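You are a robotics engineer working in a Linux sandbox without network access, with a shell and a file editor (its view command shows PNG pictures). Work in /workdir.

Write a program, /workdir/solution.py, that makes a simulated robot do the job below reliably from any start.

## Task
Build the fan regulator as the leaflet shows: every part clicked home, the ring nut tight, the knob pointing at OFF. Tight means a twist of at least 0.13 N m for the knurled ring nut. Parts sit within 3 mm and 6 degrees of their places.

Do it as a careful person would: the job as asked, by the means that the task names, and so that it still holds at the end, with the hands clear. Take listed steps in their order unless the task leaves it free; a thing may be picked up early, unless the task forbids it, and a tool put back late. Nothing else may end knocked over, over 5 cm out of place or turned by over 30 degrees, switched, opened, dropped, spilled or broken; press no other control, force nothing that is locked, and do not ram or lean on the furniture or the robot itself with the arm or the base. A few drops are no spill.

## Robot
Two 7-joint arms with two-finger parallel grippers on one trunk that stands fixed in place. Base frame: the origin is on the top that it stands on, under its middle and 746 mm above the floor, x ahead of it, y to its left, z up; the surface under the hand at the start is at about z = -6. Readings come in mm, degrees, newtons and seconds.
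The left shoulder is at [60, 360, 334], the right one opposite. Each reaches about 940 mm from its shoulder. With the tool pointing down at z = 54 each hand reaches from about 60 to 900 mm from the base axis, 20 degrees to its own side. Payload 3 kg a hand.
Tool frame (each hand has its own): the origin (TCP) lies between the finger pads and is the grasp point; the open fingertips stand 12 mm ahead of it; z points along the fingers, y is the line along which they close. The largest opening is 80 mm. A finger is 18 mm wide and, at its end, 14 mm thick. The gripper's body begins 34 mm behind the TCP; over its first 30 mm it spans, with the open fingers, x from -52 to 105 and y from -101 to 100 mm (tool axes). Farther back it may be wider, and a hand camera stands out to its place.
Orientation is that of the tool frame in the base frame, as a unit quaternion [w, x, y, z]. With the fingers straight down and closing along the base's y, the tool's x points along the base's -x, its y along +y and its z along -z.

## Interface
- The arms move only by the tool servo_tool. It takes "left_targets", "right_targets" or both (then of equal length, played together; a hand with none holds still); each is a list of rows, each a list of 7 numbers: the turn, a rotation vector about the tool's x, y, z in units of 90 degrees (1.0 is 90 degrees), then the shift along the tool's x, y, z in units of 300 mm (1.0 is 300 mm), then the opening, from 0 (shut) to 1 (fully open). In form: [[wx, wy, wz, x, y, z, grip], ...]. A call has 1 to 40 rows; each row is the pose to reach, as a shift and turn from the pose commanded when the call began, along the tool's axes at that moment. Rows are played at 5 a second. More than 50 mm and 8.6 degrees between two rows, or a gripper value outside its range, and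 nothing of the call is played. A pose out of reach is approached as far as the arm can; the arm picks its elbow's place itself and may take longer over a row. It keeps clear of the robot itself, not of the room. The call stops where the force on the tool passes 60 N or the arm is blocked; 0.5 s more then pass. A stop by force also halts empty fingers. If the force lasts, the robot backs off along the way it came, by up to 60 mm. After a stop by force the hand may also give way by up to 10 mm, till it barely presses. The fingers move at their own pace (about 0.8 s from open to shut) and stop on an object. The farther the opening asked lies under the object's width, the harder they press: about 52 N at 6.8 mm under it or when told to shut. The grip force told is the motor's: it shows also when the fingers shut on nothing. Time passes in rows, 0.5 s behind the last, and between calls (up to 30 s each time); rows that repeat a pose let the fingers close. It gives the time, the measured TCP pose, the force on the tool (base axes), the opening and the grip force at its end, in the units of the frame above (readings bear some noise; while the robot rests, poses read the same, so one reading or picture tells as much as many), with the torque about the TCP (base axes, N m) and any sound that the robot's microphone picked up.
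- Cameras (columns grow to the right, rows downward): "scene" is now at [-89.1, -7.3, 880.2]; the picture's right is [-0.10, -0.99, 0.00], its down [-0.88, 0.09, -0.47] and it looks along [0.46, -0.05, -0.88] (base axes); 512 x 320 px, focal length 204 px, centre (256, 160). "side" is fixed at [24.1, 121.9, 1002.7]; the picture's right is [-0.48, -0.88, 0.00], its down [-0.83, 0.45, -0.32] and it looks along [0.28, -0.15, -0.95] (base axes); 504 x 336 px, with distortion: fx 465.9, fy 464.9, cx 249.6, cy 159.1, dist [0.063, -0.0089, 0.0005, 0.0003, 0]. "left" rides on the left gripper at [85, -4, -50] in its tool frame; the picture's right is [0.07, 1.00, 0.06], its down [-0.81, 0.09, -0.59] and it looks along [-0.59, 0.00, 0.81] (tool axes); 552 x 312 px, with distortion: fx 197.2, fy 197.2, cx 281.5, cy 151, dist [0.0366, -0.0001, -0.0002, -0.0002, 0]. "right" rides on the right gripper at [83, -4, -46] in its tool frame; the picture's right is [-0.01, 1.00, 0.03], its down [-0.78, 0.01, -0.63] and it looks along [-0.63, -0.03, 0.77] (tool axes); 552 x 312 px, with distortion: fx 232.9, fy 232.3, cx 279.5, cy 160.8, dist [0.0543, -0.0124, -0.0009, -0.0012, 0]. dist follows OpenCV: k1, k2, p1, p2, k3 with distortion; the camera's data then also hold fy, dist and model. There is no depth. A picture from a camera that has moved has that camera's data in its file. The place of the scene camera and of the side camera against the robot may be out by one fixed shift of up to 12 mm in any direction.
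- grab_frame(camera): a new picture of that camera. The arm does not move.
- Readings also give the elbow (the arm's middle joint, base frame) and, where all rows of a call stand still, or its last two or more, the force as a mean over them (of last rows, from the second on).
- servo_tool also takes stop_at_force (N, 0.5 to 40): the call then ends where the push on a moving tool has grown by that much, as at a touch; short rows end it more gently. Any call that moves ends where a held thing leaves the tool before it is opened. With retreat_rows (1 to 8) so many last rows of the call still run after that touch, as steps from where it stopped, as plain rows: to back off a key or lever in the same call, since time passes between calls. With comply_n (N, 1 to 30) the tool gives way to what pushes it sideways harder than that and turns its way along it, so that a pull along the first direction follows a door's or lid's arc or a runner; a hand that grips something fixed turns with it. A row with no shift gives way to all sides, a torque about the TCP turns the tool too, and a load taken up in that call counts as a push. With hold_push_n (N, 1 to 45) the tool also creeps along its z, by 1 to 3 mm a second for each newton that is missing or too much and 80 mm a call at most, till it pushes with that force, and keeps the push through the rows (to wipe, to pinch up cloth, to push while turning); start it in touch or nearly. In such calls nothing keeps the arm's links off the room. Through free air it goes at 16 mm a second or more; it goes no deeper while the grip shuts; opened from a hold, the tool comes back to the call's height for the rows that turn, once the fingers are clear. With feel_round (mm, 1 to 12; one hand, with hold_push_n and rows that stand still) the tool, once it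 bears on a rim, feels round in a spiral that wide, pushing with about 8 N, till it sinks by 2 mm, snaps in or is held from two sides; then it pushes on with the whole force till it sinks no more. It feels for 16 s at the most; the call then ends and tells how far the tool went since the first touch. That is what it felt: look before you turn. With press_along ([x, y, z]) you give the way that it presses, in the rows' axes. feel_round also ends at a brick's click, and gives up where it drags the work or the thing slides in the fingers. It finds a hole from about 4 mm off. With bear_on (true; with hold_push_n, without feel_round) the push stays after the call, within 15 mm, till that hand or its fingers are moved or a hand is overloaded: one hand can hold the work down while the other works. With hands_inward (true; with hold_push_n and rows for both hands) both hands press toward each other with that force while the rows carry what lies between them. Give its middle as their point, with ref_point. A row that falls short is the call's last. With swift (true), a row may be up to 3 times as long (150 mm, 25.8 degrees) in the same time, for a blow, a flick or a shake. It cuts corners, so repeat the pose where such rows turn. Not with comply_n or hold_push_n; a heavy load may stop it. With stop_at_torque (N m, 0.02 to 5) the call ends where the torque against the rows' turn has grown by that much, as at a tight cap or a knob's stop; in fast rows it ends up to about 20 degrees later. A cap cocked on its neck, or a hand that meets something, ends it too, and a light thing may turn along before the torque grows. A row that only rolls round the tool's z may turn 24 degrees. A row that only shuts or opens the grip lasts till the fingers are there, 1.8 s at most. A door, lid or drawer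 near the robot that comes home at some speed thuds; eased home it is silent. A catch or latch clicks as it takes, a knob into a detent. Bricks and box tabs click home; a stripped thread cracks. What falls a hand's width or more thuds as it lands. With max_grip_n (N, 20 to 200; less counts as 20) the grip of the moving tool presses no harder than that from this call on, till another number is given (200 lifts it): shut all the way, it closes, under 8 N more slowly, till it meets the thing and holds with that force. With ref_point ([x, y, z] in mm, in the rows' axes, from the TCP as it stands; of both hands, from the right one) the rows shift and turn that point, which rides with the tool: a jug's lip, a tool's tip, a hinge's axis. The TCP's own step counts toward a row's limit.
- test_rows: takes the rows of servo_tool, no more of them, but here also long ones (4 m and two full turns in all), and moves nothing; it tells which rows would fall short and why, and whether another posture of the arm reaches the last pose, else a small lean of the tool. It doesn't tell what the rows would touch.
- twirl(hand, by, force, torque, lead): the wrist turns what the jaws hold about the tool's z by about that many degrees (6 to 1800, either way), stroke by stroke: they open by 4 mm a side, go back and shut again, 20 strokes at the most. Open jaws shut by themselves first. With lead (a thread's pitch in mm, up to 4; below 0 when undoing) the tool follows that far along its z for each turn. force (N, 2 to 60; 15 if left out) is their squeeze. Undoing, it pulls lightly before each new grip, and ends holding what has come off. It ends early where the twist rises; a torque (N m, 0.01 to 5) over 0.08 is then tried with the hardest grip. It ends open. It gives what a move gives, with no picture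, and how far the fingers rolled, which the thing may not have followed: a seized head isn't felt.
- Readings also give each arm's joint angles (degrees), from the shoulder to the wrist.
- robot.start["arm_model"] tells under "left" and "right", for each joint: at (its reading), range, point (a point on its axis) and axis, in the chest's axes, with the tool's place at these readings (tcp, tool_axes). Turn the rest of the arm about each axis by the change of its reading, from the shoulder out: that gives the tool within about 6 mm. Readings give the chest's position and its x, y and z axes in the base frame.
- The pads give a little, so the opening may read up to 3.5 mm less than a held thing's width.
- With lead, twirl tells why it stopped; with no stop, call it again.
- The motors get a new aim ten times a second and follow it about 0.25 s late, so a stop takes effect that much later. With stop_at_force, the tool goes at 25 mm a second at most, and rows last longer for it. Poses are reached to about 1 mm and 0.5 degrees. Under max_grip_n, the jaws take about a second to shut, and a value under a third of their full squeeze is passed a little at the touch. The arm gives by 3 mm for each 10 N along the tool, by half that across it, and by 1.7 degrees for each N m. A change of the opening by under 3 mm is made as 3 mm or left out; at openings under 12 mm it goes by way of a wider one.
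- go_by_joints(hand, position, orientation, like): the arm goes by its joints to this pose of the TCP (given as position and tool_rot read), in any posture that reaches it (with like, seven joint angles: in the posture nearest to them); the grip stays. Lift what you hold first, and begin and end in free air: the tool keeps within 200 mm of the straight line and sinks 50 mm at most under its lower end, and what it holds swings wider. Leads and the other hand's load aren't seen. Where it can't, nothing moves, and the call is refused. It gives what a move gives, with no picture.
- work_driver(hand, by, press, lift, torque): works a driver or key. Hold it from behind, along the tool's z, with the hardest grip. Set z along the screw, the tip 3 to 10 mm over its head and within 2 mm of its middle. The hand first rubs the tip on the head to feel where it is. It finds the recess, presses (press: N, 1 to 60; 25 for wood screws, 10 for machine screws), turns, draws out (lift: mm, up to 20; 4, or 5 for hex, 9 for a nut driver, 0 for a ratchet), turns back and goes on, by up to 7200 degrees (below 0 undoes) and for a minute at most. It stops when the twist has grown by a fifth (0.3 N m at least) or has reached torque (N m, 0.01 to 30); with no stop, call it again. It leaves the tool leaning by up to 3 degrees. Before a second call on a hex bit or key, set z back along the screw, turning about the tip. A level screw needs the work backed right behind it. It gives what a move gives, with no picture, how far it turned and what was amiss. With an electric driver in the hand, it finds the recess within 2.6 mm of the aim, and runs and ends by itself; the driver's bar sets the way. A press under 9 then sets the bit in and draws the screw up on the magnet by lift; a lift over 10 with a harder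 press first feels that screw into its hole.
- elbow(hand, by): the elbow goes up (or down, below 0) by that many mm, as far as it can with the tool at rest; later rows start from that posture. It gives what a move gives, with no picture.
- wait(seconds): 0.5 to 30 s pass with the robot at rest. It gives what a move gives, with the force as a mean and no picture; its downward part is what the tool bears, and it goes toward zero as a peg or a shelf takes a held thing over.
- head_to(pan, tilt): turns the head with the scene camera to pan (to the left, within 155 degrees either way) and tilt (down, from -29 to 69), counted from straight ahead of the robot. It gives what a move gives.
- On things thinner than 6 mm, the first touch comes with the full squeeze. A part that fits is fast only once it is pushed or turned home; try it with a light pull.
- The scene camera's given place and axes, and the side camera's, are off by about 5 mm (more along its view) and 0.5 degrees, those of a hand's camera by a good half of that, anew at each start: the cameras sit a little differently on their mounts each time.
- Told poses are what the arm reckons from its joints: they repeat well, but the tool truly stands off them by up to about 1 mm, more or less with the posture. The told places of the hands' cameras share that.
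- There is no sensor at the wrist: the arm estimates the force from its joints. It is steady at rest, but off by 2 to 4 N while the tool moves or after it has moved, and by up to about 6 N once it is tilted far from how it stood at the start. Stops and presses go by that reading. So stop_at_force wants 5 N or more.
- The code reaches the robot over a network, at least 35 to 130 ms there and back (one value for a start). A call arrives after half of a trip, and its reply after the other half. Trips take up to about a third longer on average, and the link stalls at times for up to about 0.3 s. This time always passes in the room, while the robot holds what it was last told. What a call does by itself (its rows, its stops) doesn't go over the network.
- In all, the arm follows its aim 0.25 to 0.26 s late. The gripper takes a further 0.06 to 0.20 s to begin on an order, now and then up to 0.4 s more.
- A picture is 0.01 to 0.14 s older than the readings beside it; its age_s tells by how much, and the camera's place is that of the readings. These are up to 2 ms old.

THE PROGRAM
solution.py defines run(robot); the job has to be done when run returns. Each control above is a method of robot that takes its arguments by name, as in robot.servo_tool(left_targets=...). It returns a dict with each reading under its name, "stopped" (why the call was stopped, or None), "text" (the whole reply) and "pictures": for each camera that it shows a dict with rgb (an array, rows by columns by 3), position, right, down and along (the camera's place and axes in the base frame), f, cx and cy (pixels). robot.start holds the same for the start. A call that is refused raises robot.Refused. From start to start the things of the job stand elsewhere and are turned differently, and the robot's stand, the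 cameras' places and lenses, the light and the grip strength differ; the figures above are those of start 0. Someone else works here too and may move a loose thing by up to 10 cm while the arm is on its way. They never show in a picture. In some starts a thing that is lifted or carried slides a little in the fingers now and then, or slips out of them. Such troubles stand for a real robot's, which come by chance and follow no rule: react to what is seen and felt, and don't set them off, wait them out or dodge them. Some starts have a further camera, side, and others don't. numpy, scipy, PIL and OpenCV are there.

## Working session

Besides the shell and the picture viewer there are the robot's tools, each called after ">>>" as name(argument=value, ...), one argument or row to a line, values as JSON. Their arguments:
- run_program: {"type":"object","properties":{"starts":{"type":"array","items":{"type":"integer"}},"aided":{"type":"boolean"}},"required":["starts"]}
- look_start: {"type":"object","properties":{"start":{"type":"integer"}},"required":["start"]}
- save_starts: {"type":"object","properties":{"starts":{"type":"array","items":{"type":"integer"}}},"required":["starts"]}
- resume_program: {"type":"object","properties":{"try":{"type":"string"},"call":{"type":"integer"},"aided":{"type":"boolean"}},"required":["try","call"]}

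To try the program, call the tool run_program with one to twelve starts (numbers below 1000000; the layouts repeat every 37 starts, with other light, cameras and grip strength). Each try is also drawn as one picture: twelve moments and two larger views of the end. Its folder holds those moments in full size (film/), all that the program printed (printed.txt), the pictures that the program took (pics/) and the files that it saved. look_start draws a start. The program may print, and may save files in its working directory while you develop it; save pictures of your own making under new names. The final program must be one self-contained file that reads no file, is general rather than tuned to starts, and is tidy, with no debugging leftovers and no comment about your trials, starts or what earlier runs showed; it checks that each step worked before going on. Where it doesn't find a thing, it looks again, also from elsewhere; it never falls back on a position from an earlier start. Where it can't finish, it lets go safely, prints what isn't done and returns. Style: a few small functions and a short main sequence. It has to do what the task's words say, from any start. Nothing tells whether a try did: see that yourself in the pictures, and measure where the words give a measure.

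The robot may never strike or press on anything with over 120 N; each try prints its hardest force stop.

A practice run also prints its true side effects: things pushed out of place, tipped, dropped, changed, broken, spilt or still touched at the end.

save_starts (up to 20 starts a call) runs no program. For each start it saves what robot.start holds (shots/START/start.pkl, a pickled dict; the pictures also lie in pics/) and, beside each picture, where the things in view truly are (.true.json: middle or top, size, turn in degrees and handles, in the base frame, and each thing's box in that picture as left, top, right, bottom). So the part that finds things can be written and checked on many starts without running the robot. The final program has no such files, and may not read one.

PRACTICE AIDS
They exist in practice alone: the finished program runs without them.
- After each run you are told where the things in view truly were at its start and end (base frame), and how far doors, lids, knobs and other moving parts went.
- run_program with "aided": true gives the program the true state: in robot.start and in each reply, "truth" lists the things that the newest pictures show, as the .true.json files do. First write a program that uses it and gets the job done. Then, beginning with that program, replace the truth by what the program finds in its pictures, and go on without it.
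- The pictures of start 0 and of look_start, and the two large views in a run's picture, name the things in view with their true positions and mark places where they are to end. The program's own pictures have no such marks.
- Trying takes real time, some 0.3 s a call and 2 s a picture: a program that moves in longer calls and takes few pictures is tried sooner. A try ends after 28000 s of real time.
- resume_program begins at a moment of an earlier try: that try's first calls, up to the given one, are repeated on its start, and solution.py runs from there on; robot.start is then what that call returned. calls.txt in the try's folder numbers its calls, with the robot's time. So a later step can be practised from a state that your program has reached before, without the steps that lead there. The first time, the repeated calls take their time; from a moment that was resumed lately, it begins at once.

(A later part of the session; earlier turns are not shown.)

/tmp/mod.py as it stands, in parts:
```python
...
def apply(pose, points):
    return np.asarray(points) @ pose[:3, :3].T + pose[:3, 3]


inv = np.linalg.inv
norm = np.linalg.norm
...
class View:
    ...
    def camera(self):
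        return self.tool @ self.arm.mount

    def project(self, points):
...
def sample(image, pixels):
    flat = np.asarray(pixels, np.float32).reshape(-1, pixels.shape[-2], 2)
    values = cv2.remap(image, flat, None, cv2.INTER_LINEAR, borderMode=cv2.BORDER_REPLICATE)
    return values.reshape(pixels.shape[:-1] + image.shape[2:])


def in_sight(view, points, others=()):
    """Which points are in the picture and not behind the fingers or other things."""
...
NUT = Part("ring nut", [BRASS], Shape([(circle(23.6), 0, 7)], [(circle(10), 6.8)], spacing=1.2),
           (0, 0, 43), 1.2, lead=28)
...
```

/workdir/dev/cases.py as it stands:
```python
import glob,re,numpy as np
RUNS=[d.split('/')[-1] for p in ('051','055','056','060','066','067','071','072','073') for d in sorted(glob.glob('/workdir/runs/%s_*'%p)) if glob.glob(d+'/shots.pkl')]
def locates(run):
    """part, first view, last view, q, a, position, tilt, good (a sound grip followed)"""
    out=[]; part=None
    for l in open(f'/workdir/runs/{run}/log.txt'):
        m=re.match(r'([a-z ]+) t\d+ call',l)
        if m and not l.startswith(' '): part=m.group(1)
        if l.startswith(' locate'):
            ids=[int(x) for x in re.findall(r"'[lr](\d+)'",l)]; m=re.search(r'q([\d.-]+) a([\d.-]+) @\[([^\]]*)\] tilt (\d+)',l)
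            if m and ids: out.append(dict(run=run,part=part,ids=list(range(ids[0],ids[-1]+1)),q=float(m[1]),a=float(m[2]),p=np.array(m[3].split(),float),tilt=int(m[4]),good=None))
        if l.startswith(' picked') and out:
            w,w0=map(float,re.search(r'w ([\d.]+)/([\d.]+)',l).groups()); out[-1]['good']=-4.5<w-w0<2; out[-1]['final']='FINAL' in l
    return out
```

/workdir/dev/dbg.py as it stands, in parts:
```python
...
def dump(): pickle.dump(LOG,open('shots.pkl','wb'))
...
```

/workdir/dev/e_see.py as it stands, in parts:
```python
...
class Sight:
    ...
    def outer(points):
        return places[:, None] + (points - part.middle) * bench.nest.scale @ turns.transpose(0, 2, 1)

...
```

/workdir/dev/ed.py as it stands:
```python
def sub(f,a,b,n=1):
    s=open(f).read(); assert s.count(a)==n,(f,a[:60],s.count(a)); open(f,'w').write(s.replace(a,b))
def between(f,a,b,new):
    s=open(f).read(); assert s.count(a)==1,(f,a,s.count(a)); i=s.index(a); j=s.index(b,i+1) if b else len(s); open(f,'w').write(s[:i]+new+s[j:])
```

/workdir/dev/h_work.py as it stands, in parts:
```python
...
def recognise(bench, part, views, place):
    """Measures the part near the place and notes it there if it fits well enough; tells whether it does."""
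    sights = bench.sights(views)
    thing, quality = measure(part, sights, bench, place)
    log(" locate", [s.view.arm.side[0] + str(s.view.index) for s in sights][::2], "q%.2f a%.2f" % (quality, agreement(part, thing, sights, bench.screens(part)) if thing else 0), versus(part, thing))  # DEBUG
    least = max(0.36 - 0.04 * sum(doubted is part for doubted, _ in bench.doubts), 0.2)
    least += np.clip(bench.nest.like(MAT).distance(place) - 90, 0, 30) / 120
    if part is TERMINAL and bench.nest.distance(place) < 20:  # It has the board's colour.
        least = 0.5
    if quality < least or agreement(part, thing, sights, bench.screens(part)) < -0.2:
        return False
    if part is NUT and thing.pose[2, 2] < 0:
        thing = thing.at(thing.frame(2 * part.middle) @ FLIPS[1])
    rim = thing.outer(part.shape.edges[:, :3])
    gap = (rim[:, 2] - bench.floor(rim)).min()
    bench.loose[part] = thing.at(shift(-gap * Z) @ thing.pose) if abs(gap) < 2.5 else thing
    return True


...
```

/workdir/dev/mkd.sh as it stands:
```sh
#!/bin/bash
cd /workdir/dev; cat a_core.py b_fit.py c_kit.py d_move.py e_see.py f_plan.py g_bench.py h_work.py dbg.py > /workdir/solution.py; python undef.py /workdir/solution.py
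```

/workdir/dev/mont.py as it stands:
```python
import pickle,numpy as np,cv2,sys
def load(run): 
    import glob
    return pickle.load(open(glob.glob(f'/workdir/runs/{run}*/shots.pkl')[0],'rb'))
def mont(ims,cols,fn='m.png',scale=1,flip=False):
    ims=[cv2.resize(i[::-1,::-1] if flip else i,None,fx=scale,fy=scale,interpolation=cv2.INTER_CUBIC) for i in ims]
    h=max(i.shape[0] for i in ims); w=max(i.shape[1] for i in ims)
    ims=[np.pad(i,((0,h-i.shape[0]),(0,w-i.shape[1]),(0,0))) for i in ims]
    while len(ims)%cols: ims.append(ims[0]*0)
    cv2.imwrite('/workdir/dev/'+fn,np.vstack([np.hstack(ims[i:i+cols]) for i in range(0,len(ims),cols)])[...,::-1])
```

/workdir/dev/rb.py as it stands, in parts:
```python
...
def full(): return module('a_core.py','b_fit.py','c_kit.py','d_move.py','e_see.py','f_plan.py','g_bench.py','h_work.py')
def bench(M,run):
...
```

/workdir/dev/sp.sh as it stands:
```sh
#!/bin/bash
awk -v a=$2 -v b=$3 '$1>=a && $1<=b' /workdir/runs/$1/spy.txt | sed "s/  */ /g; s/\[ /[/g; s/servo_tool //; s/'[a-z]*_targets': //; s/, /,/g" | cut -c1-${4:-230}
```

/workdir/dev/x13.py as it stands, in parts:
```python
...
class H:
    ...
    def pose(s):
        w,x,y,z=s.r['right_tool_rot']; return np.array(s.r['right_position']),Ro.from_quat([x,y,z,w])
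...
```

View /workdir/runs/072_start2024/film.png

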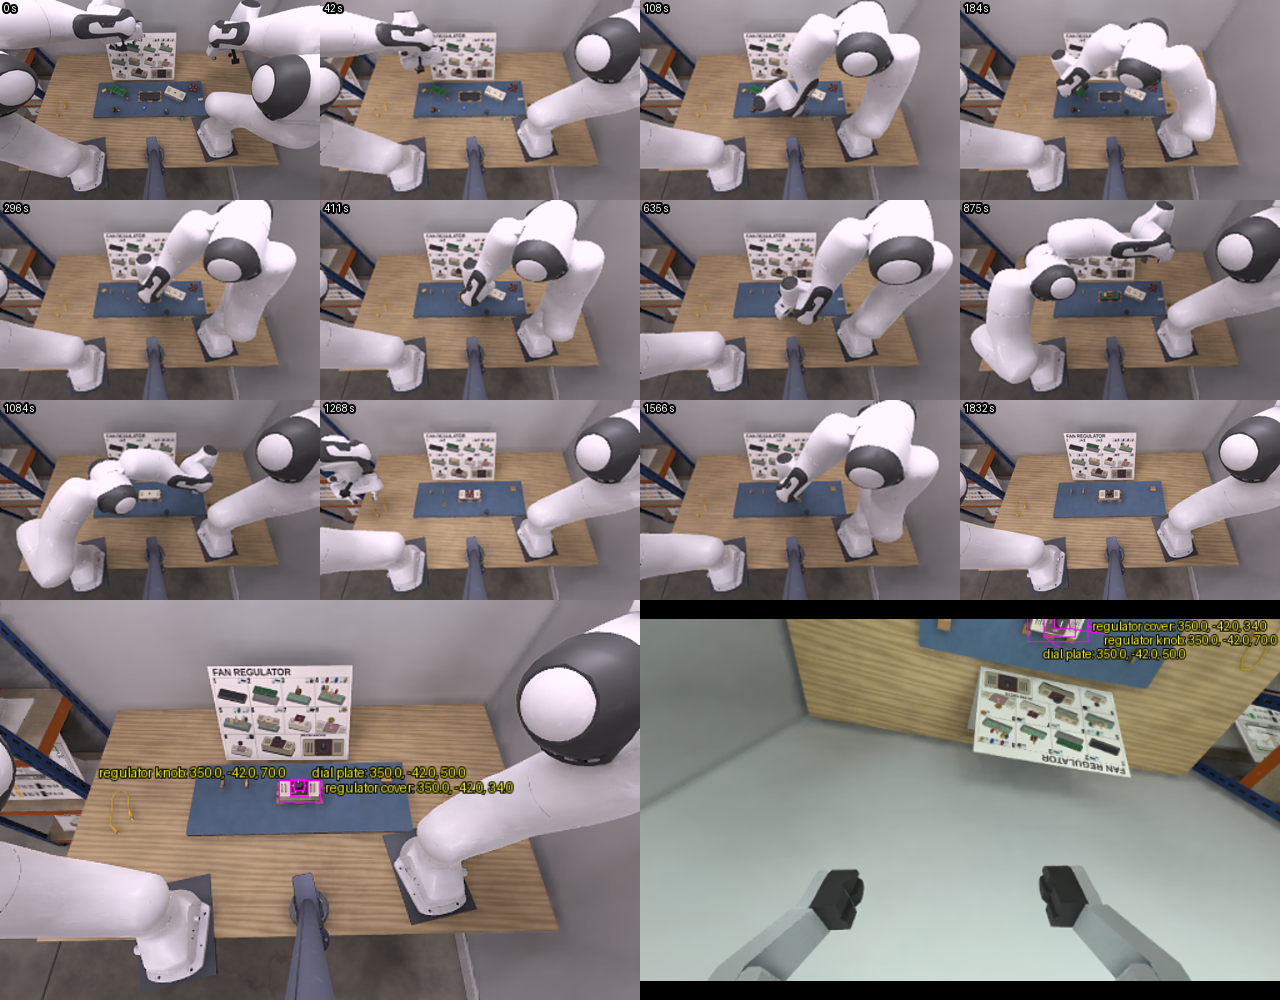

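```bash
cd /workdir/dev && ./sp.sh 072_start2024 755 768 260; grep -n -B3 -A3 "can't be carried" ../runs/072_start2024/log.txt | cut -c1-250; sed -n 1,60p d_move.py; sed -n 200,300p a_core.py
```

```text
756 t1225 l {35} [328.2,125.1,76.9] [0.4,1.1,-0.2] [-0.09,0.11,0.21] 39.9 0.2 [-1,6,37,163,-19,13,-120] 
757 t1227 l {8} [326.3,125.2,76.9] [0.0,1.5,0.3] [-0.13,-0.05,0.05] 39.9 0.1 [-10,7,45,163,-22,13,-160] 
758 t1230 l {7,'stop_at_force': 8} [326.1,124.5,22.6] [-0.6,1.9,0.3] [-0.23,-0.1,0.22] 39.9 0.0 [11,20,18,156,-53,8,-136] 
759 t1231 l {1,'max_grip_n': 200} [326.1,124.5,22.6] [-0.7,1.9,0.8] [-0.22,-0.08,0.21] 21.6 64.6 [11,20,18,156,-53,8,-136] 
760 t1232 l {4} [326.1,124.9,78.2] [0.8,0.8,-0.3] [-0.05,0.02,0.03] 21.6 64.8 [-12,7,47,163,-21,14,-160] 
761 t1234 l {1,'max_grip_n': 200} [326.1,124.5,78.1] [0.9,1.0,-0.2] [-0.06,0.03,0.02] 21.6 64.8 [-11,7,47,163,-22,14,-160] 
762 t1234 l {1} [326.2,124.5,78.2] [0.8,0.9,-0.2] [-0.06,0.01,0.03] 21.6 65.0 [-11,7,47,163,-22,14,-160] 
764 t1236 l {3} [326.2,124.5,78.2] [0.9,0.8,-0.2] [-0.04,0.03,0.04] 21.6 65.2 [-11,7,47,163,-22,14,-160] 
765 t1238 l {7,'stop_at_force': 8} [326.7,124.7,23.0] [0.3,0.7,1.6] [-0.1,-0.06,0.22] 21.6 65.0 [11,20,18,156,-54,8,-134] 
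766 t1240 l {1,'max_grip_n': 200} [326.8,124.7,23.0] [0.3,0.8,1.7] [-0.12,-0.05,0.22] 30.6 0.1 [11,20,18,156,-55,8,-134] 
767 t1242 l {4} [326.4,124.3,77.2] [0.8,0.6,-0.8] [-0.06,0.01,0.22] 30.6 0.0 [-10,7,46,163,-24,14,-158] 
768 t1243 l {1,'max_grip_n': 200} [326.4,124.2,77.2] [0.8,0.5,-0.7] [-0.05,0.01,0.21] 0.0 49.2 [-10,7,46,163,-24,14,-158] 
154-   ELBOW 80 left [ -11.5    6.8   47.4  162.9  -21.3   13.6 -160.3] [351.15 -42.66  97.99] [ 54.11  16.12   0.   138.06   0.    25.79   0.01] [-56. -52. 114. 131.  71.  50. -46.]
155-   ELBOW 80 left [ -11.5    6.8   47.4  162.9  -21.3   13.6 -160.3] [351.15 -42.66  97.99] [ 54.11  16.12   0.   138.06   0.    25.79   0.01] [-56. -52. 114. 131.  71.  49. -45.]
156-   ELBOW 80 left [ -11.5    6.8   47.4  162.9  -21.3   13.6 -160.3] [351.15 -42.66  97.99] [ 54.11  16.12   0.   138.06   0.    25.79   0.01] [-50. -65. 108. 131.  80.  61. -48.]
157: FAILED the part can't be carried there t1232 call 760
158-  host 3 q0.91/0.91 [-0.1 -0.2] [-0.]
159- locate ['l119', 'l121'] q0.21 a-0.75 @[347.5 -44.7  62.7] tilt 0
160- stock knob [0.75, 0.17, 0.09, 0.13] @[ 222.7 -122.7   17.6] tilt 0

# ---------------------------------------------------------------- moving about

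def box_points(low, high, spacing):
    """Points over the surface of a box."""
    axes = [np.linspace(a, b, int(np.ceil((b - a) / spacing)) + 1) for a, b in zip(low, high)]
    points = np.stack(np.meshgrid(*axes), -1).reshape(-1, 3)
    return points[np.any((points == low) | (points == high), 1)]


FINGER_POINTS = np.vstack([box_points(c.min(0), c.max(0), 3.6) for c in FINGER.corners])
BODY_POINTS = np.vstack([box_points([-24, -103, -60], [24, 103, -32], 7),
                         box_points([-34, -103, -100], [34, 103, -70], 30),
                         box_points([-52.5, -20, -80], [-24, 20, -45], 12),
                         *[np.c_[circle(124)[::2], np.full(12, z)] for z in range(-105, -300, -45)]])
CAMERA_POINTS = box_points([-24, -16, -28], [24, 16, 1], 10)


def hand_points(arm, tool, opening):
    return np.vstack([finger.outer(FINGER_POINTS) for finger in fingers(tool, opening)]
                     + [apply(tool, BODY_POINTS), apply(tool @ arm.mount, CAMERA_POINTS)])


def is_clear(points, obstacles, margin):
    for thing in obstacles:
        local = thing.inner(points)
        near = (local > thing.shape.low - margin) & (local < thing.shape.high + margin)
        near = near[:, 0] & near[:, 1] & near[:, 2]
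        if near.any() and thing.shape.distance(local[near]).min() < margin:
            return False
    return True


def raised(pose, height):
    return shift(max(height - pose[2, 3], 0) * Z) @ pose


def routes(arm, goal, obstacles):
    """Clear ways to the goal: up, across and down, the shortest first."""
    hub = hand_pose([370, 200 * arm.sign, 0], -35 * arm.sign)
    for lift, stops in [(0, []), (40, []), (90, []), (90, [hub]), (200, []), (200, [hub]), (330, [hub])]:
        height = min(arm.position[2], goal[2, 3], 150) + lift
        corners = [raised(pose, height) for pose in [arm.pose, *stops, goal]]
        across = [pose for a, b in zip(corners, corners[1:]) for pose in arm.sweep(a, b)]
        if all(is_clear(swept_points(arm, pose), obstacles, 9) for pose in across[:-1]):
            yield through(arm.pose, [corners[0], *across, goal])


def swept_points(arm, tool):
    points = hand_points(arm, tool, max(arm.width, arm.opening))
    return np.vstack([points, apply(tool, arm.load.outer(arm.load.shape.edges[::3, :3]))]) if arm.load else points


def suits_elbow(arm, path, walls, twist):
    """Whether the elbow stays off the walls along the path, and the upper arm within this twist."""
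    postures = np.array(list(arm.postures_along(path)))
    elbows = np.array([arm.forward(joints)[2] for joints in postures[::2]])
    return (abs(postures[:, 2]).max() < max(abs(arm.joints[2]) + 20, twist)
            and all(wall.distance(elbows).min() > min(wall.distance(elbows[0]) - 5, 135) for wall in walls))


    def play(self, poses, **options):
        """Runs through the poses; tells what stopped the arm, if anything did."""
        for first in range(0, len(poses), 35):
            batch = line(self.pose, poses[first]) + poses[first + 1:first + 35]
            if stop := self.call("servo_tool", **self.rows(batch[:40]), **options)["stopped"]:
                return stop
        return None

    def is_at(self, pose, mm, degrees):
        return are_near(self.pose, pose, mm, degrees)

    def move(self, goal, step=40.0, **options):
        return self.play(line(self.pose, goal, step), **options)

    def settle(self, goal):
        """Takes out what is left of the way to the goal, bit by bit because short moves overshoot."""
        for _ in range(4):
            if not self.is_at(goal, 0.5, 0.5):
                self.play(line(self.pose, goal, share=0.6))

    def wait(self):
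        self.call("wait", seconds=0.5)

    def set_opening(self, opening, most_squeeze=200):
        self.opening = float(np.clip(opening, 0, 80))
        self.play([self.pose], max_grip_n=most_squeeze)

    def can_follow(self, poses):
        poses = poses[::-(len(poses) // 40 + 1)][::-1]
        try:
            reply = self.robot.test_rows(**self.rows(poses))
        except self.robot.Refused as refusal:
            log("   refused", refusal)  # DEBUG
            return False
        if "fall short" in reply["text"]: log("   short", self.side, poses[-1][:3, 3], self.posture(poses[-1]), len(poses), reply["text"].split("(")[1][:70])  # DEBUG
        return "fall short" not in reply["text"]

    def raise_elbow(self):
        """The elbow drifts sideways as the wrist turns; this brings it up again."""
        out = apply(self.pose, -150 * Z) - self.shoulder
        if abs(unit(np.cross(out, Z)) @ (self.elbow - self.shoulder)) > 90:
            self.call("elbow", hand=self.side, by=150)

    def forward(self, joints):
        """The tool's pose at these joint angles, how it moves with each of them, and the elbow's place."""
        pose, points, axes = np.eye(4), [], []
        for (point, axis, first), angle in zip(self.links, joints):
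            points.append(apply(pose, point))
            axes.append(pose[:3, :3] @ axis)
            pose = pose @ shift(point) @ turn((angle - first) * axis) @ shift(-point)
        pose = pose @ self.first_pose
        return pose, np.c_[np.radians(np.cross(axes, pose[:3, 3] - points)), axes].T, points[3]

    def step_toward(self, joints, pose, moving=1):
        """The least turn of the moving joints that takes the tool toward the pose, and how far off it was."""
        reached, slopes, _ = self.forward(joints)
        slopes, error = slopes * moving, difference(reached, pose)
        step = np.linalg.solve(slopes.T @ slopes + 1e-3 * np.eye(7), slopes.T @ error)
        return step * 30 / max(abs(step).max(), 30), norm(error)

    def postures_along(self, poses):
        """The joint angles that the arm will pick by itself as it runs through the poses."""
        joints = self.joints
        for pose in np.repeat(poses, 2, 0):
            joints = joints + self.step_toward(joints, pose)[0]
            yield joints

    def posture(self, pose):
        """The joint angles that reach the pose with the elbow up, or None."""
        heading = bearing(apply(pose, -150 * Z) - self.shoulder)
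        yaw = bearing(-(turn(swing(pose[:3, 2], -Z)) @ pose)[:3, 0])
        joints = np.array([-self.sign * heading, 25, 0, 120, 0, 45, self.sign * (yaw - heading)])
        for _ in range(14):
            step, error = self.step_toward(joints, pose, np.arange(7) != 2)
            if error < 0.3:
                return np.r_[joints[:6], wrap(joints[6], -45)]
            joints = joints + step
        return None

    def strain(self, pose):
        """Zero for an easy pose, about one at a joint's limit, infinite beyond."""
        joints = self.posture(pose)
        if joints is None:
            return np.inf
        used = np.maximum((joints - self.EASY_JOINTS) / (self.LAST_JOINTS - self.EASY_JOINTS), 0)
        return np.sum(used ** 2) if used.max() < 1 else np.inf

    def sweep(self, start, goal):
        """Poses from start to goal with the joints turning evenly, so that none runs into a limit."""
        first, last = self.posture(start), self.posture(goal)
        if first is None or last is None:
            return line(start, goal)
        fine = [self.forward(joints)[0] for joints in np.linspace(first, last, int(abs(last - first).max() / 1.5) + 2)]
        poses = [start]
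        for pose, beyond in zip(fine, fine[1:]):
            if len(line(poses[-1], beyond)) > 1:
                poses.append(pose)
        return poses[1:] + [goal]
```

```bash
cd /workdir/dev && cat f_plan.py
```

```text
# ---------------------------------------------------------------- planning grasps

TILT_RANGE = (-25, 50)
PAD = np.array(list(itertools.product(np.arange(-8.5, 9), [0], np.arange(-5.5, 12))))
PAD_SHIFTS = np.array(sorted(itertools.product(np.arange(-16, 16.1, 0.4), [0], np.arange(-30, 4, 0.4)), key=norm))

# Held is the part's pose in the shut hand, tilt that of the hand as it sets the part down.
Grasp = collections.namedtuple("Grasp", "cost pose opening held width tilt final")
Move = collections.namedtuple("Move", "arm grasp target")


def closing_lines(part, thing):
    """The roughly level lines along which the jaws can close on the part."""
    x, y, z = thing.pose[:3, :3].T
    lines = [x, y, z]
    if part.round:
        level = unit(np.cross(z, Z)) if abs(z[2]) < 0.97 else x
        lines = [apply(turn(angle * z), level) for angle in range(0, 180, 15)] + [z]
    return [sign * line for line in lines for sign in (1, -1) if abs(line[2]) < 0.6]


def turnings(part, thing, hand):
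    """The faces that this hand can bring uppermost, with its tilt at setting down and the angle left to topple."""
    closing, axis = hand[:3, 1], thing.pose[:3, 2]
    first = axis if abs(closing @ axis) < 0.5 else unit(Z - closing[2] * closing) if part.round else thing.pose[:3, 0]
    for quarter in range(4):
        face = apply(turn(90 * quarter * closing), first)
        wanted = bearing([-face @ hand[:3, 2], face @ hand[:3, 0]])
        tilt, leeway = np.clip(wanted, *TILT_RANGE), 16
        if part is SWITCH and face @ axis > 0.99:  # It may lean on its shaft, and then has farther to turn.
            tilt, leeway = np.clip(wanted - 20, tilt, 66), 26
        if abs(wanted - tilt) < leeway and (face @ axis > axis[2] + 0.1 or face[2] > 0.7):
            yield face, tilt, abs(wanted - tilt)


def grasp_on(part, thing, hand, aim, margins):
    """The hand's pose with the pads as near the aim as the fingertips' margins allow, and the area that they hold."""
    corners = thing.outer(part.shape.corners[0])
    places, allowed = aim + (PAD_SHIFTS - 3 * Z) @ hand[:3, :3].T, True
    for up, margin in margins:
        allowed &= places @ up - abs(up @ hand[:3, :3]) @ [9, 0, 12] >= (corners @ up).min() + margin
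    pose = placed(hand, places[allowed.argmax()])
    pad = apply(pose, PAD + (np.ptp(corners @ hand[:3, 1]) / 2 - 0.7) * Y)
    return pose, np.sum(thing.distance(pad) < 0) * allowed.any()


def square_grasps(part, thing, offsets=(0,)):
    """Ways to hold the part squarely; those that stand it up cost less, and those that can seat it least."""
    corners, (_, lengthwise, axis) = thing.outer(part.shape.corners[0]), thing.pose[:3, :3].T
    for closing, tilt in itertools.product(closing_lines(part, thing), (0, 15, -15, 32, *TILT_RANGE, 57)):
        level = hand_pose([0, 0, 0], bearing(closing) - 90)
        hand = turn(swing(level[:3, 1], closing)) @ level @ turn(tilt * Y)
        length, width, height = np.ptp(corners @ np.c_[level[:3, 0], closing, Z], axis=0)
        ready = (axis[2] > 0.99 and abs(tilt) < (40 if part in (BOARD, DIAL) else 6)
                 and (abs(closing @ lengthwise) > 0.99 or part.round or part is DIAL))
        for (face, end_tilt, topple), final, rise, offset in itertools.product(
                turnings(part, thing, hand), {False, ready}, {0, 3, 6, max(height - 7, 0)}, offsets):
            free = part.free if final else max(0.8, 1.25 * (end_tilt - TILT_RANGE[1]))
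            margins = [(Z, min(0.8, part.free) + rise), (-(hand @ turn(-end_tilt * Y))[:3, 2], free)]
            pose, area = grasp_on(part, thing, hand, thing.outer(part.middle) + offset * length * level[:3, 0], margins)
            if area >= 22 and width < 72:
                cost = (abs(tilt) / 60 + 20 / area + rise / 10 + 3 * abs(offset) + abs(closing[2])
                        + max(topple - 16, 0) / 8 + max(end_tilt - TILT_RANGE[1], 0) / 20 - 4 * (face @ axis + final))
                yield Grasp(cost, pose, min(width + 16, 80), inv(pose) @ thing.pose, width, end_tilt, final)


def easy_grasps(part, thing):
    for grasp in square_grasps(part, thing):
        yield from (grasp, grasp._replace(cost=grasp.cost + 0.3, opening=grasp.width + 8))


def awkward_grasps(part, thing):
    """Ways to get the part out of a corner: the jaws come off its middle or askew, and square it as they shut."""
    corners, middle = thing.outer(part.shape.corners[0]), thing.outer(part.middle)
    yaws = [0] if part.round and abs(thing.pose[2, 2]) > 0.97 else (0, 15, -15, 30, -30, 45)
    rolls = (0, 10, -10, 18, -18) if np.ptp(corners[:, 2]) > 20 else [0]
    for grasp in square_grasps(part, thing, (0, 0.13, -0.13, 0.26, -0.26)):
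        carried_level = abs(angle_between(grasp.pose[:3, 2], -Z) - abs(grasp.tilt)) < 8 and not grasp.final
        for yaw, roll in itertools.product(yaws, rolls) if carried_level else [(0, 0)]:
            pose = shift(middle) @ turn(yaw * Z) @ turn(roll * grasp.pose[:3, 0]) @ shift(-middle) @ grasp.pose
            span = np.ptp(corners @ pose[:3, 1])
            for aside, room in [(0, 14), (0, 7)] + [(side * aside, 7) for aside in (12, 25) for side in (1, -1)]:
                if span + room + 2 * abs(aside) <= 81:
                    yield grasp._replace(cost=grasp.cost + abs(yaw) / 60 + abs(roll) / 20 + abs(aside) / 25 + 4 / room,
                                         pose=pose @ shift(aside * Y), opening=min(span + room + 2 * abs(aside), 80))


def effort(arm, pose, opening, obstacles):
    """The arm's strain in lowering the hand to the pose; infinite where the hand doesn't fit there."""
    points = hand_points(arm, pose, opening)
    points[(points - pose[:3, 3]) @ pose[:3, 2] > 0, 2] += 2.3  # The fingertips may come near the ground.
    if not is_clear(points, obstacles, 2.5):
        return np.inf
    return max(arm.strain(pose), arm.strain(shift(60 * Z) @ pose))


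def stages(bench, part, arm):
    """Free places on the mat, the roomiest and handiest first."""
    radius = norm(part.shape.high - part.shape.low) / 2
    spots = bench.nest.outer(np.mgrid[-280:281:20, radius - 120:100 - radius:15, :1].T.reshape(-1, 3))
    room = np.min([thing.distance(spots + 5 * Z) for thing in bench.standing()], 0) - radius
    score = np.minimum(room, 50) - norm(spots[:, :2] - [330, 60 * arm.sign], axis=1) / 10
    for _ in range(6):
        spot = spots[score.argmax()]
        score[norm(spots - spot, axis=1) < 50] = -np.inf
        yield spot


def set_downs(bench, part, grasp, arm):
    """Efforts and poses in which this grasp can set the part down so that the hand can take it further."""
    others = bench.obstacles(without=part)
    for spot, yaw in itertools.product(stages(bench, part, arm), range(0, 360, 30)):
        there = bench.loose[part].at(hand_pose(spot, yaw, grasp.tilt) @ grasp.held)
        there = there.at(shift(spot - [*there.outer(part.middle)[:2], there.corners()[:, 2].min()]) @ there.pose)
        strain, (x, _, z) = effort(arm, there.pose @ inv(grasp.held), grasp.width + 20, others), there.pose[:3, :3].T
        if strain < 0.6 and is_clear(there.outer(part.shape.edges[:, :3]), bench.standing(part), 6) and any(
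                all(effort(arm, hand_pose(spot + off, bearing(way), tilt), part.size[1] + 16, others) < 0.6
                    for off in ring(outline(16, 16), 16))
                for way, tilt in ([(x, 0), (-x, 0)] if abs(z[2]) > 0.7 else zip((-z, z), TILT_RANGE))):
            yield strain, there.pose


def seats(bench, part, grasp, arm):
    """Efforts and poses in which this grasp can seat the part. The nut goes on with the wrist straight."""
    seat = bench.seated(part).pose
    if part is NUT:
        seat = seat @ turn((bearing(seat[:3, 3] - arm.shoulder) - bearing(-(seat @ inv(grasp.held))[:3, 0])) * Z)
    others = bench.obstacles(without=part)[:-len(bench.built())]
    for spin in part.ways_round:
        strain = effort(arm, seat @ spin @ inv(grasp.held), grasp.width + 8, others)
        yield (10 if part is NUT else 3) * strain, seat @ spin


def reluctance(bench, arm, pose):
    """What it costs to change arms, and to come in a way that was tried on this part before."""
    if any(move.arm is arm and are_near(move.grasp.pose, pose, 2, 4) for move in bench.out_of_reach):
        return np.inf
    tried = [move.grasp.pose for move in bench.tried + bench.out_of_reach
             if move.arm is arm and are_near(move.grasp.pose, pose, 25, 181)]
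    return 0.5 * (arm is not bench.active) + sum(
        are_near(old, pose, 15, 12) + 0.7 * (angle_between(old[:3, 2], pose[:3, 2]) < 8) for old in tried)


def best_move(bench, part, grasps):
    """The best of the grasps' ways to bring the part a step nearer to its seat, or None."""
    choice, least, served, obstacles = None, np.inf, set(), bench.obstacles()
    for grasp, arm in itertools.product(sorted(grasps(part, bench.loose[part]), key=lambda g: g.cost), bench.arms):
        kind = arm, grasp.pose[:3, :3].tobytes(), grasp.tilt, grasp.final
        if kind in served or grasp.cost > least:
            continue
        cost = grasp.cost + effort(arm, grasp.pose, grasp.opening, obstacles)
        cost += reluctance(bench, arm, grasp.pose) if cost < least else 0
        if cost < least:
            served.add(kind)
            for strain, target in itertools.islice((seats if grasp.final else set_downs)(bench, part, grasp, arm), 2):
                if cost + strain < least:
                    choice, least = Move(arm, grasp, target), cost + strain
    return choice


def drags(bench, part):
    """Ways to drag the part into the open: room to spare, arm, pose with the shut fingertips on the part, shift."""
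    def room(points):
        return min(other.distance(points).min() for other in bench.standing(part))

    thing, others = bench.loose[part], bench.obstacles(without=part)
    rim = thing.outer(part.shape.edges[::3, :3]) + 2 * Z
    ways = [way for way in ring(circle(90), 0)
            if is_clear(np.vstack([rim + k * way / 4 for k in (1, 2, 3, 4)]), others, 0)]
    ways = sorted(ways, key=lambda way: -room(rim + way) - 0.02 * way @ np.mean(ways, 0))
    top = np.r_[thing.outer(part.middle)[:2], thing.outer(part.shape.corners[0])[:, 2].max()]
    for way, arm, yaw, tilt in itertools.product(ways[:1], bench.arms, range(0, 360, 10), (20, 35, 48, 56)):
        pose = hand_pose(top, yaw, tilt) @ shift(9, 0, -12)
        strain = max(effort(arm, there, 0, others) for there in (pose, shift(way) @ pose))
        if strain < np.inf:
            yield min(room(hand_points(arm, pose, 0)), 30) - 10 * strain, arm, pose, way
```

```bash
cd /workdir; ls runs/072_start2024 runs/072_start2024/film | head -40; ls shots | wc -l; ls shots/0 shots/0/pics 2>/dev/null | head -20; python -c "
from PIL import Image; import glob
for f in sorted(glob.glob('runs/072_start2024/film/*'))[-4:]: print(f, Image.open(f).size if f.endswith('png') else '')"; cat dev/tru.py; df -h /workdir | tail -1
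```

```text
runs/072_start2024:
calls.txt
film
film.png
log.txt
pics
printed.txt
shots.pkl
solution.py
spy.txt

runs/072_start2024/film:
00_0s.png
01_42s.png
02_108s.png
03_184s.png
04_296s.png
05_411s.png
06_635s.png
07_875s.png
08_1084s.png
09_1268s.png
10_1566s.png
11_1832s.png
40
shots/0:
pics
start.pkl

shots/0/pics:
000_left.json
000_left.png
000_left.true.json
000_right.json
000_right.png
000_right.true.json
000_scene.json
000_scene.png
000_scene.true.json
000_side.json
000_side.png
000_side.true.json
runs/072_start2024/film/08_1084s.png (640, 400)
runs/072_start2024/film/09_1268s.png (640, 400)
runs/072_start2024/film/10_1566s.png (640, 400)
runs/072_start2024/film/11_1832s.png (640, 400)
import json,glob,pickle,numpy as np
def truth(s):
    out={}
    for f in sorted(glob.glob(f'/workdir/shots/{s}/pics/*.true.json')):
        for t in json.load(open(f))['things']:
            k=t['name']
            if 'plug' in k: k=k+str(t['centre'])
            out[k]=t
    return out
def start(s): return pickle.load(open(f'/workdir/shots/{s}/start.pkl','rb'))
/dev/vda        252G   23G   59G  28% /
```

```bash
cd /workdir/dev && export OMP_NUM_THREADS=1 && cat > n9.py <<'EOF'
from rb import *
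from cases import *
M=full(); M.log=lambda *a:None
by={}
for run in RUNS: by[int(run.split('start')[1])%37]=run
print(len(by)); out={}
xs,ys=np.meshgrid(np.arange(-210,210,1.0),np.arange(297,0,-1.0)); P0=np.stack([xs,ys,0*xs],-1)
for n,run in sorted(by.items()):
    V,survey,B=bench(M,run); P=B.leaflet.outer(P0); nrm=B.leaflet.pose[:3,2]; bestw=np.zeros(xs.shape); im=np.zeros(P.shape)
    for v in V:
        S=P[::9,::10]; ok=M.in_sight(v,S.reshape(-1,3)).reshape(S.shape[:2])
        if v.width<70 or not ok.any(): continue
        ok=cv2.resize(cv2.erode(ok.astype(np.uint8),np.ones((3,3))),xs.shape[::-1])
        d=v.camera[:3,3]-P; w=ok*(d@nrm)/np.linalg.norm(d,axis=-1)**3*(M.apply(np.linalg.inv(v.camera),P)[...,2]>20)
        better=w>bestw*1.15; im[better]=M.sample(v.rgb,v.project(P))[better]; bestw[better]=w[better]
    out[n]=im.astype(np.uint8)
pickle.dump(out,open('/tmp/leaf.pkl','wb'))
ims=[cv2.resize(i,(315,223),interpolation=cv2.INTER_AREA) for i in out.values()][:20]
cv2.imwrite('m.png',np.vstack([np.hstack(ims[k:k+5]) for k in range(0,20,5)])[...,::-1])
EOF
python n9.py
```

```text
37
```

View /workdir/dev/m.png

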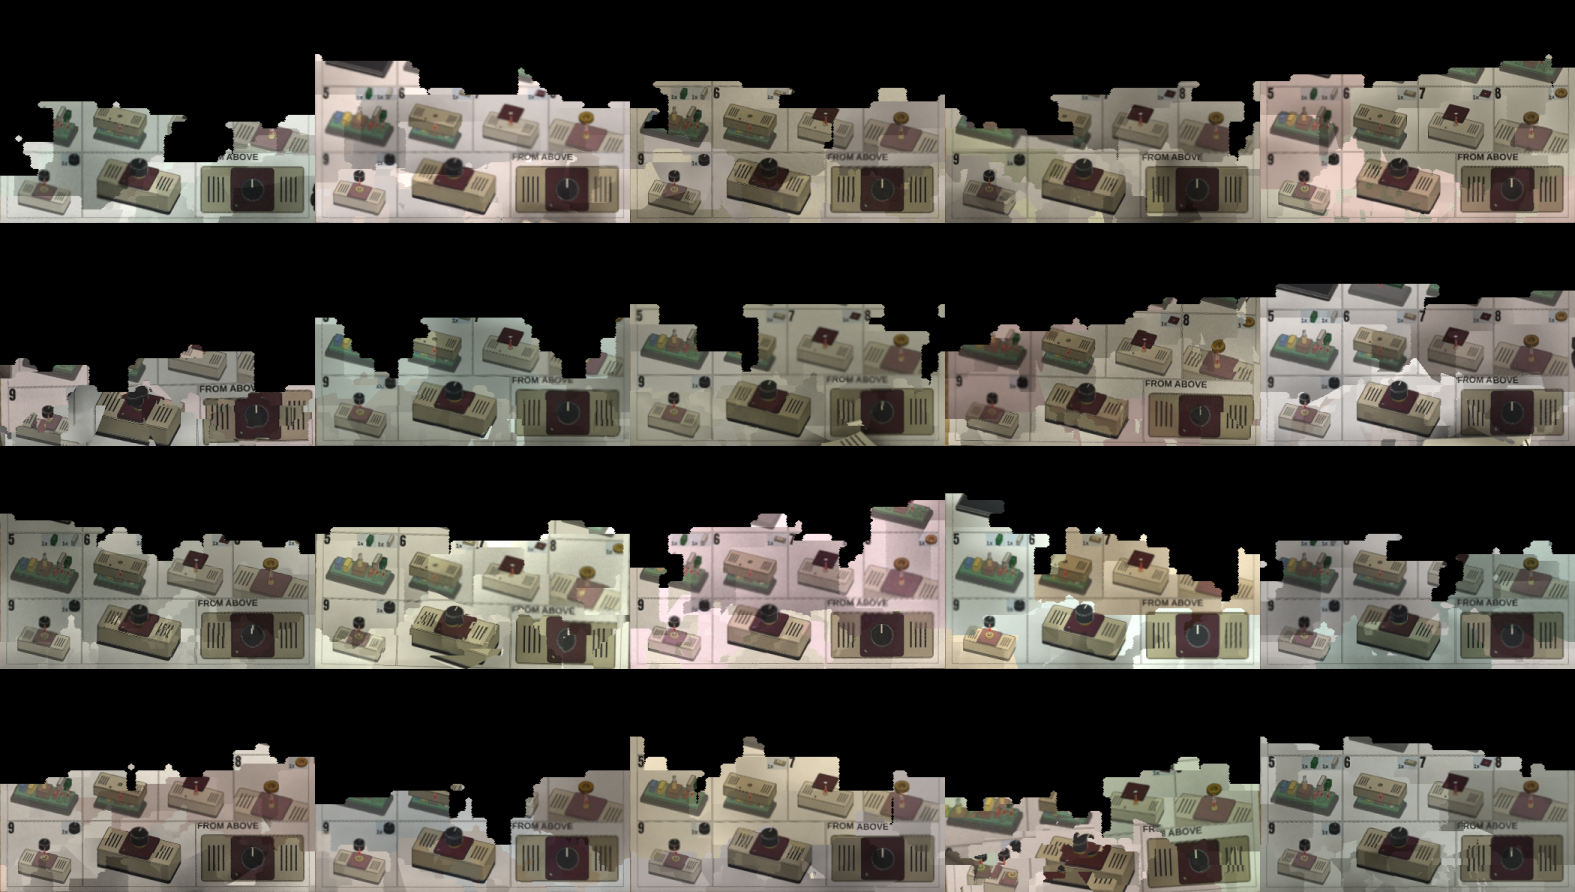

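```bash
cd /workdir/dev && export OMP_NUM_THREADS=1 && cat > n10.py <<'EOF'
from util import *
from cases import *
by={}
for run in RUNS: by[int(run.split('start')[1])%37]=run
def last(run): return cv2.imread(sorted(glob.glob(f'/workdir/runs/{run}/film/*'))[-1])
ref=last('072_start2024')[66:158,210:350]; ims=[]
for n,run in sorted(by.items()):
    im=last(run); o=[]
    for s in (0.92,0.96,1,1.04,1.08):
      for a in range(-12,13,3):
        R=cv2.getRotationMatrix2D((300,110),a,s); w=cv2.warpAffine(im,R,(640,400)); r=cv2.matchTemplate(w,ref,cv2.TM_CCOEFF_NORMED); _,m,_,p=cv2.minMaxLoc(r); o.append((m,p,R))
    m,p,R=max(o,key=lambda x:x[0]); H=(np.linalg.inv(np.vstack([R,[0,0,1]]))@np.array([[1,0,p[0]],[0,1,p[1]],[0,0,1]])).astype(np.float32)
    g=lambda x:cv2.cvtColor(x,cv2.COLOR_BGR2GRAY)
    for k in (9,5,3): c,H=cv2.findTransformECC(g(ref),g(im),H,cv2.MOTION_HOMOGRAPHY,(3,100,1e-6),None,k)
    print(n,round(c,2),end='; ')
    ims.append(cv2.warpPerspective(im,H@np.diag([.5,.5,1]),(280,184),flags=cv2.INTER_CUBIC|cv2.WARP_INVERSE_MAP)[20:140])
ims+=[0*ims[0]]*3
cv2.imwrite('m.png',np.vstack([np.hstack(ims[k:k+5]) for k in range(0,40,5)]))
EOF
python n10.py
```

```text
0 0.97; 1 0.97; 2 0.98; 3 0.98; 4 0.98; 5 0.99; 6 0.28; 7 0.99; 8 0.99; 9 0.98; 10 0.99; 11 0.99; 12 0.99; 13 0.98; 14 0.99; 15 0.99; 16 0.99; 17 0.99; 18 0.38; 19 0.98; 20 0.99; 21 0.34; 22 0.98; 23 0.98; 24 0.99; 25 0.98; 26 1.0; 27 0.99; 28 0.99; 29 0.98; 30 0.98; 31 0.97; 32 0.99; 33 0.98; 34 0.98; 35 0.99; 36 0.98; 
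```

View /workdir/dev/m.png

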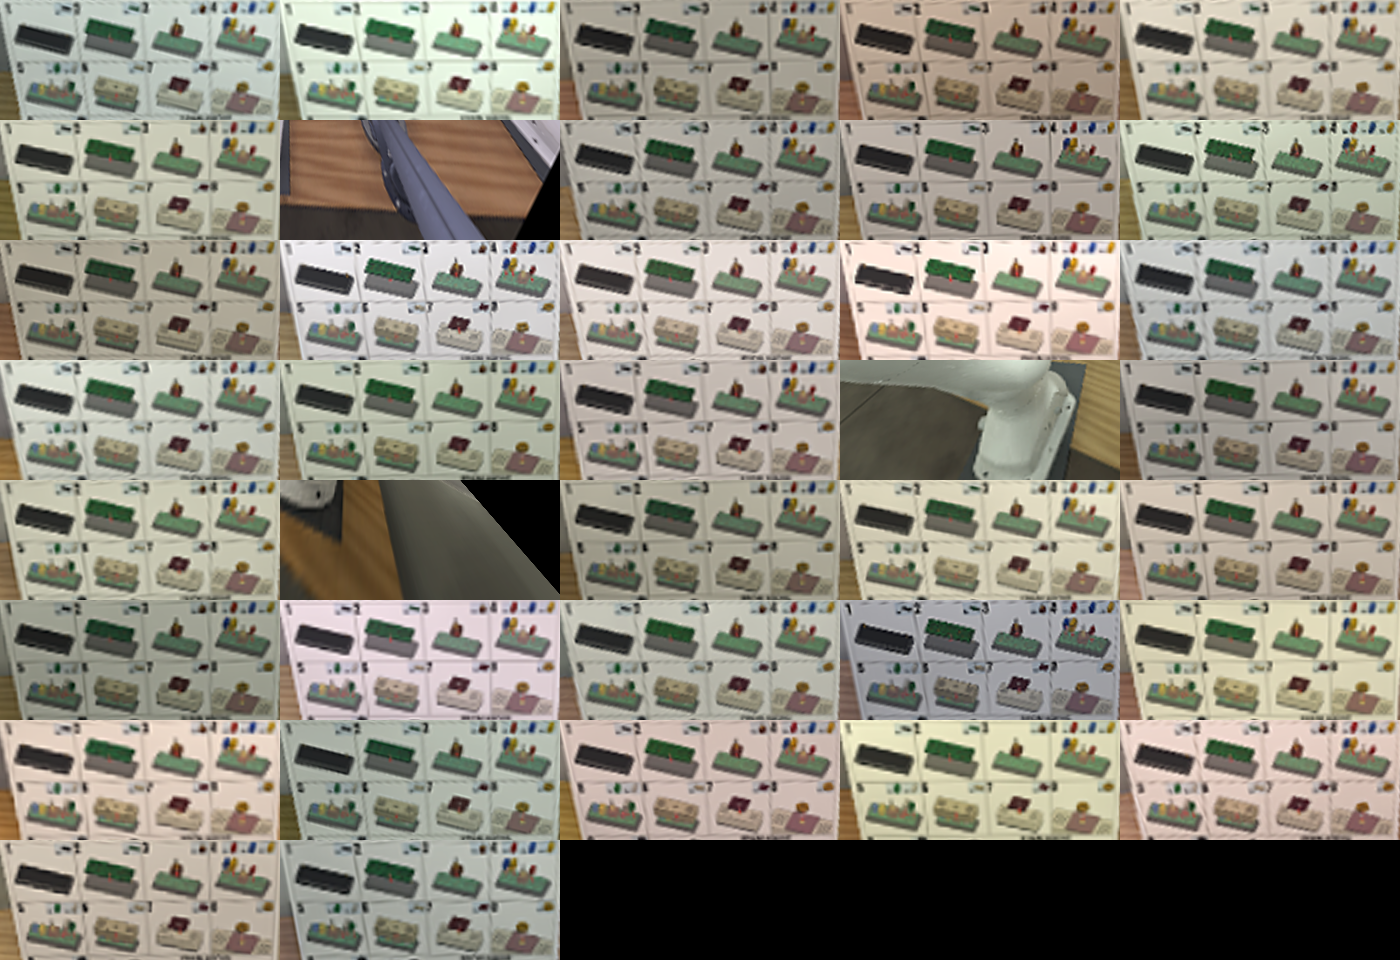

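```bash
cd /workdir/dev && python - <<'EOF'
from ed import *
sub('h_work.py','''for doubted, _ in bench.doubts), 0.2)''','''for doubted, _ in bench.doubts), 0.38 if part is NUT else 0.2)''')
EOF
./mkd.sh
```

```text
unused __getattr__
unused os
```

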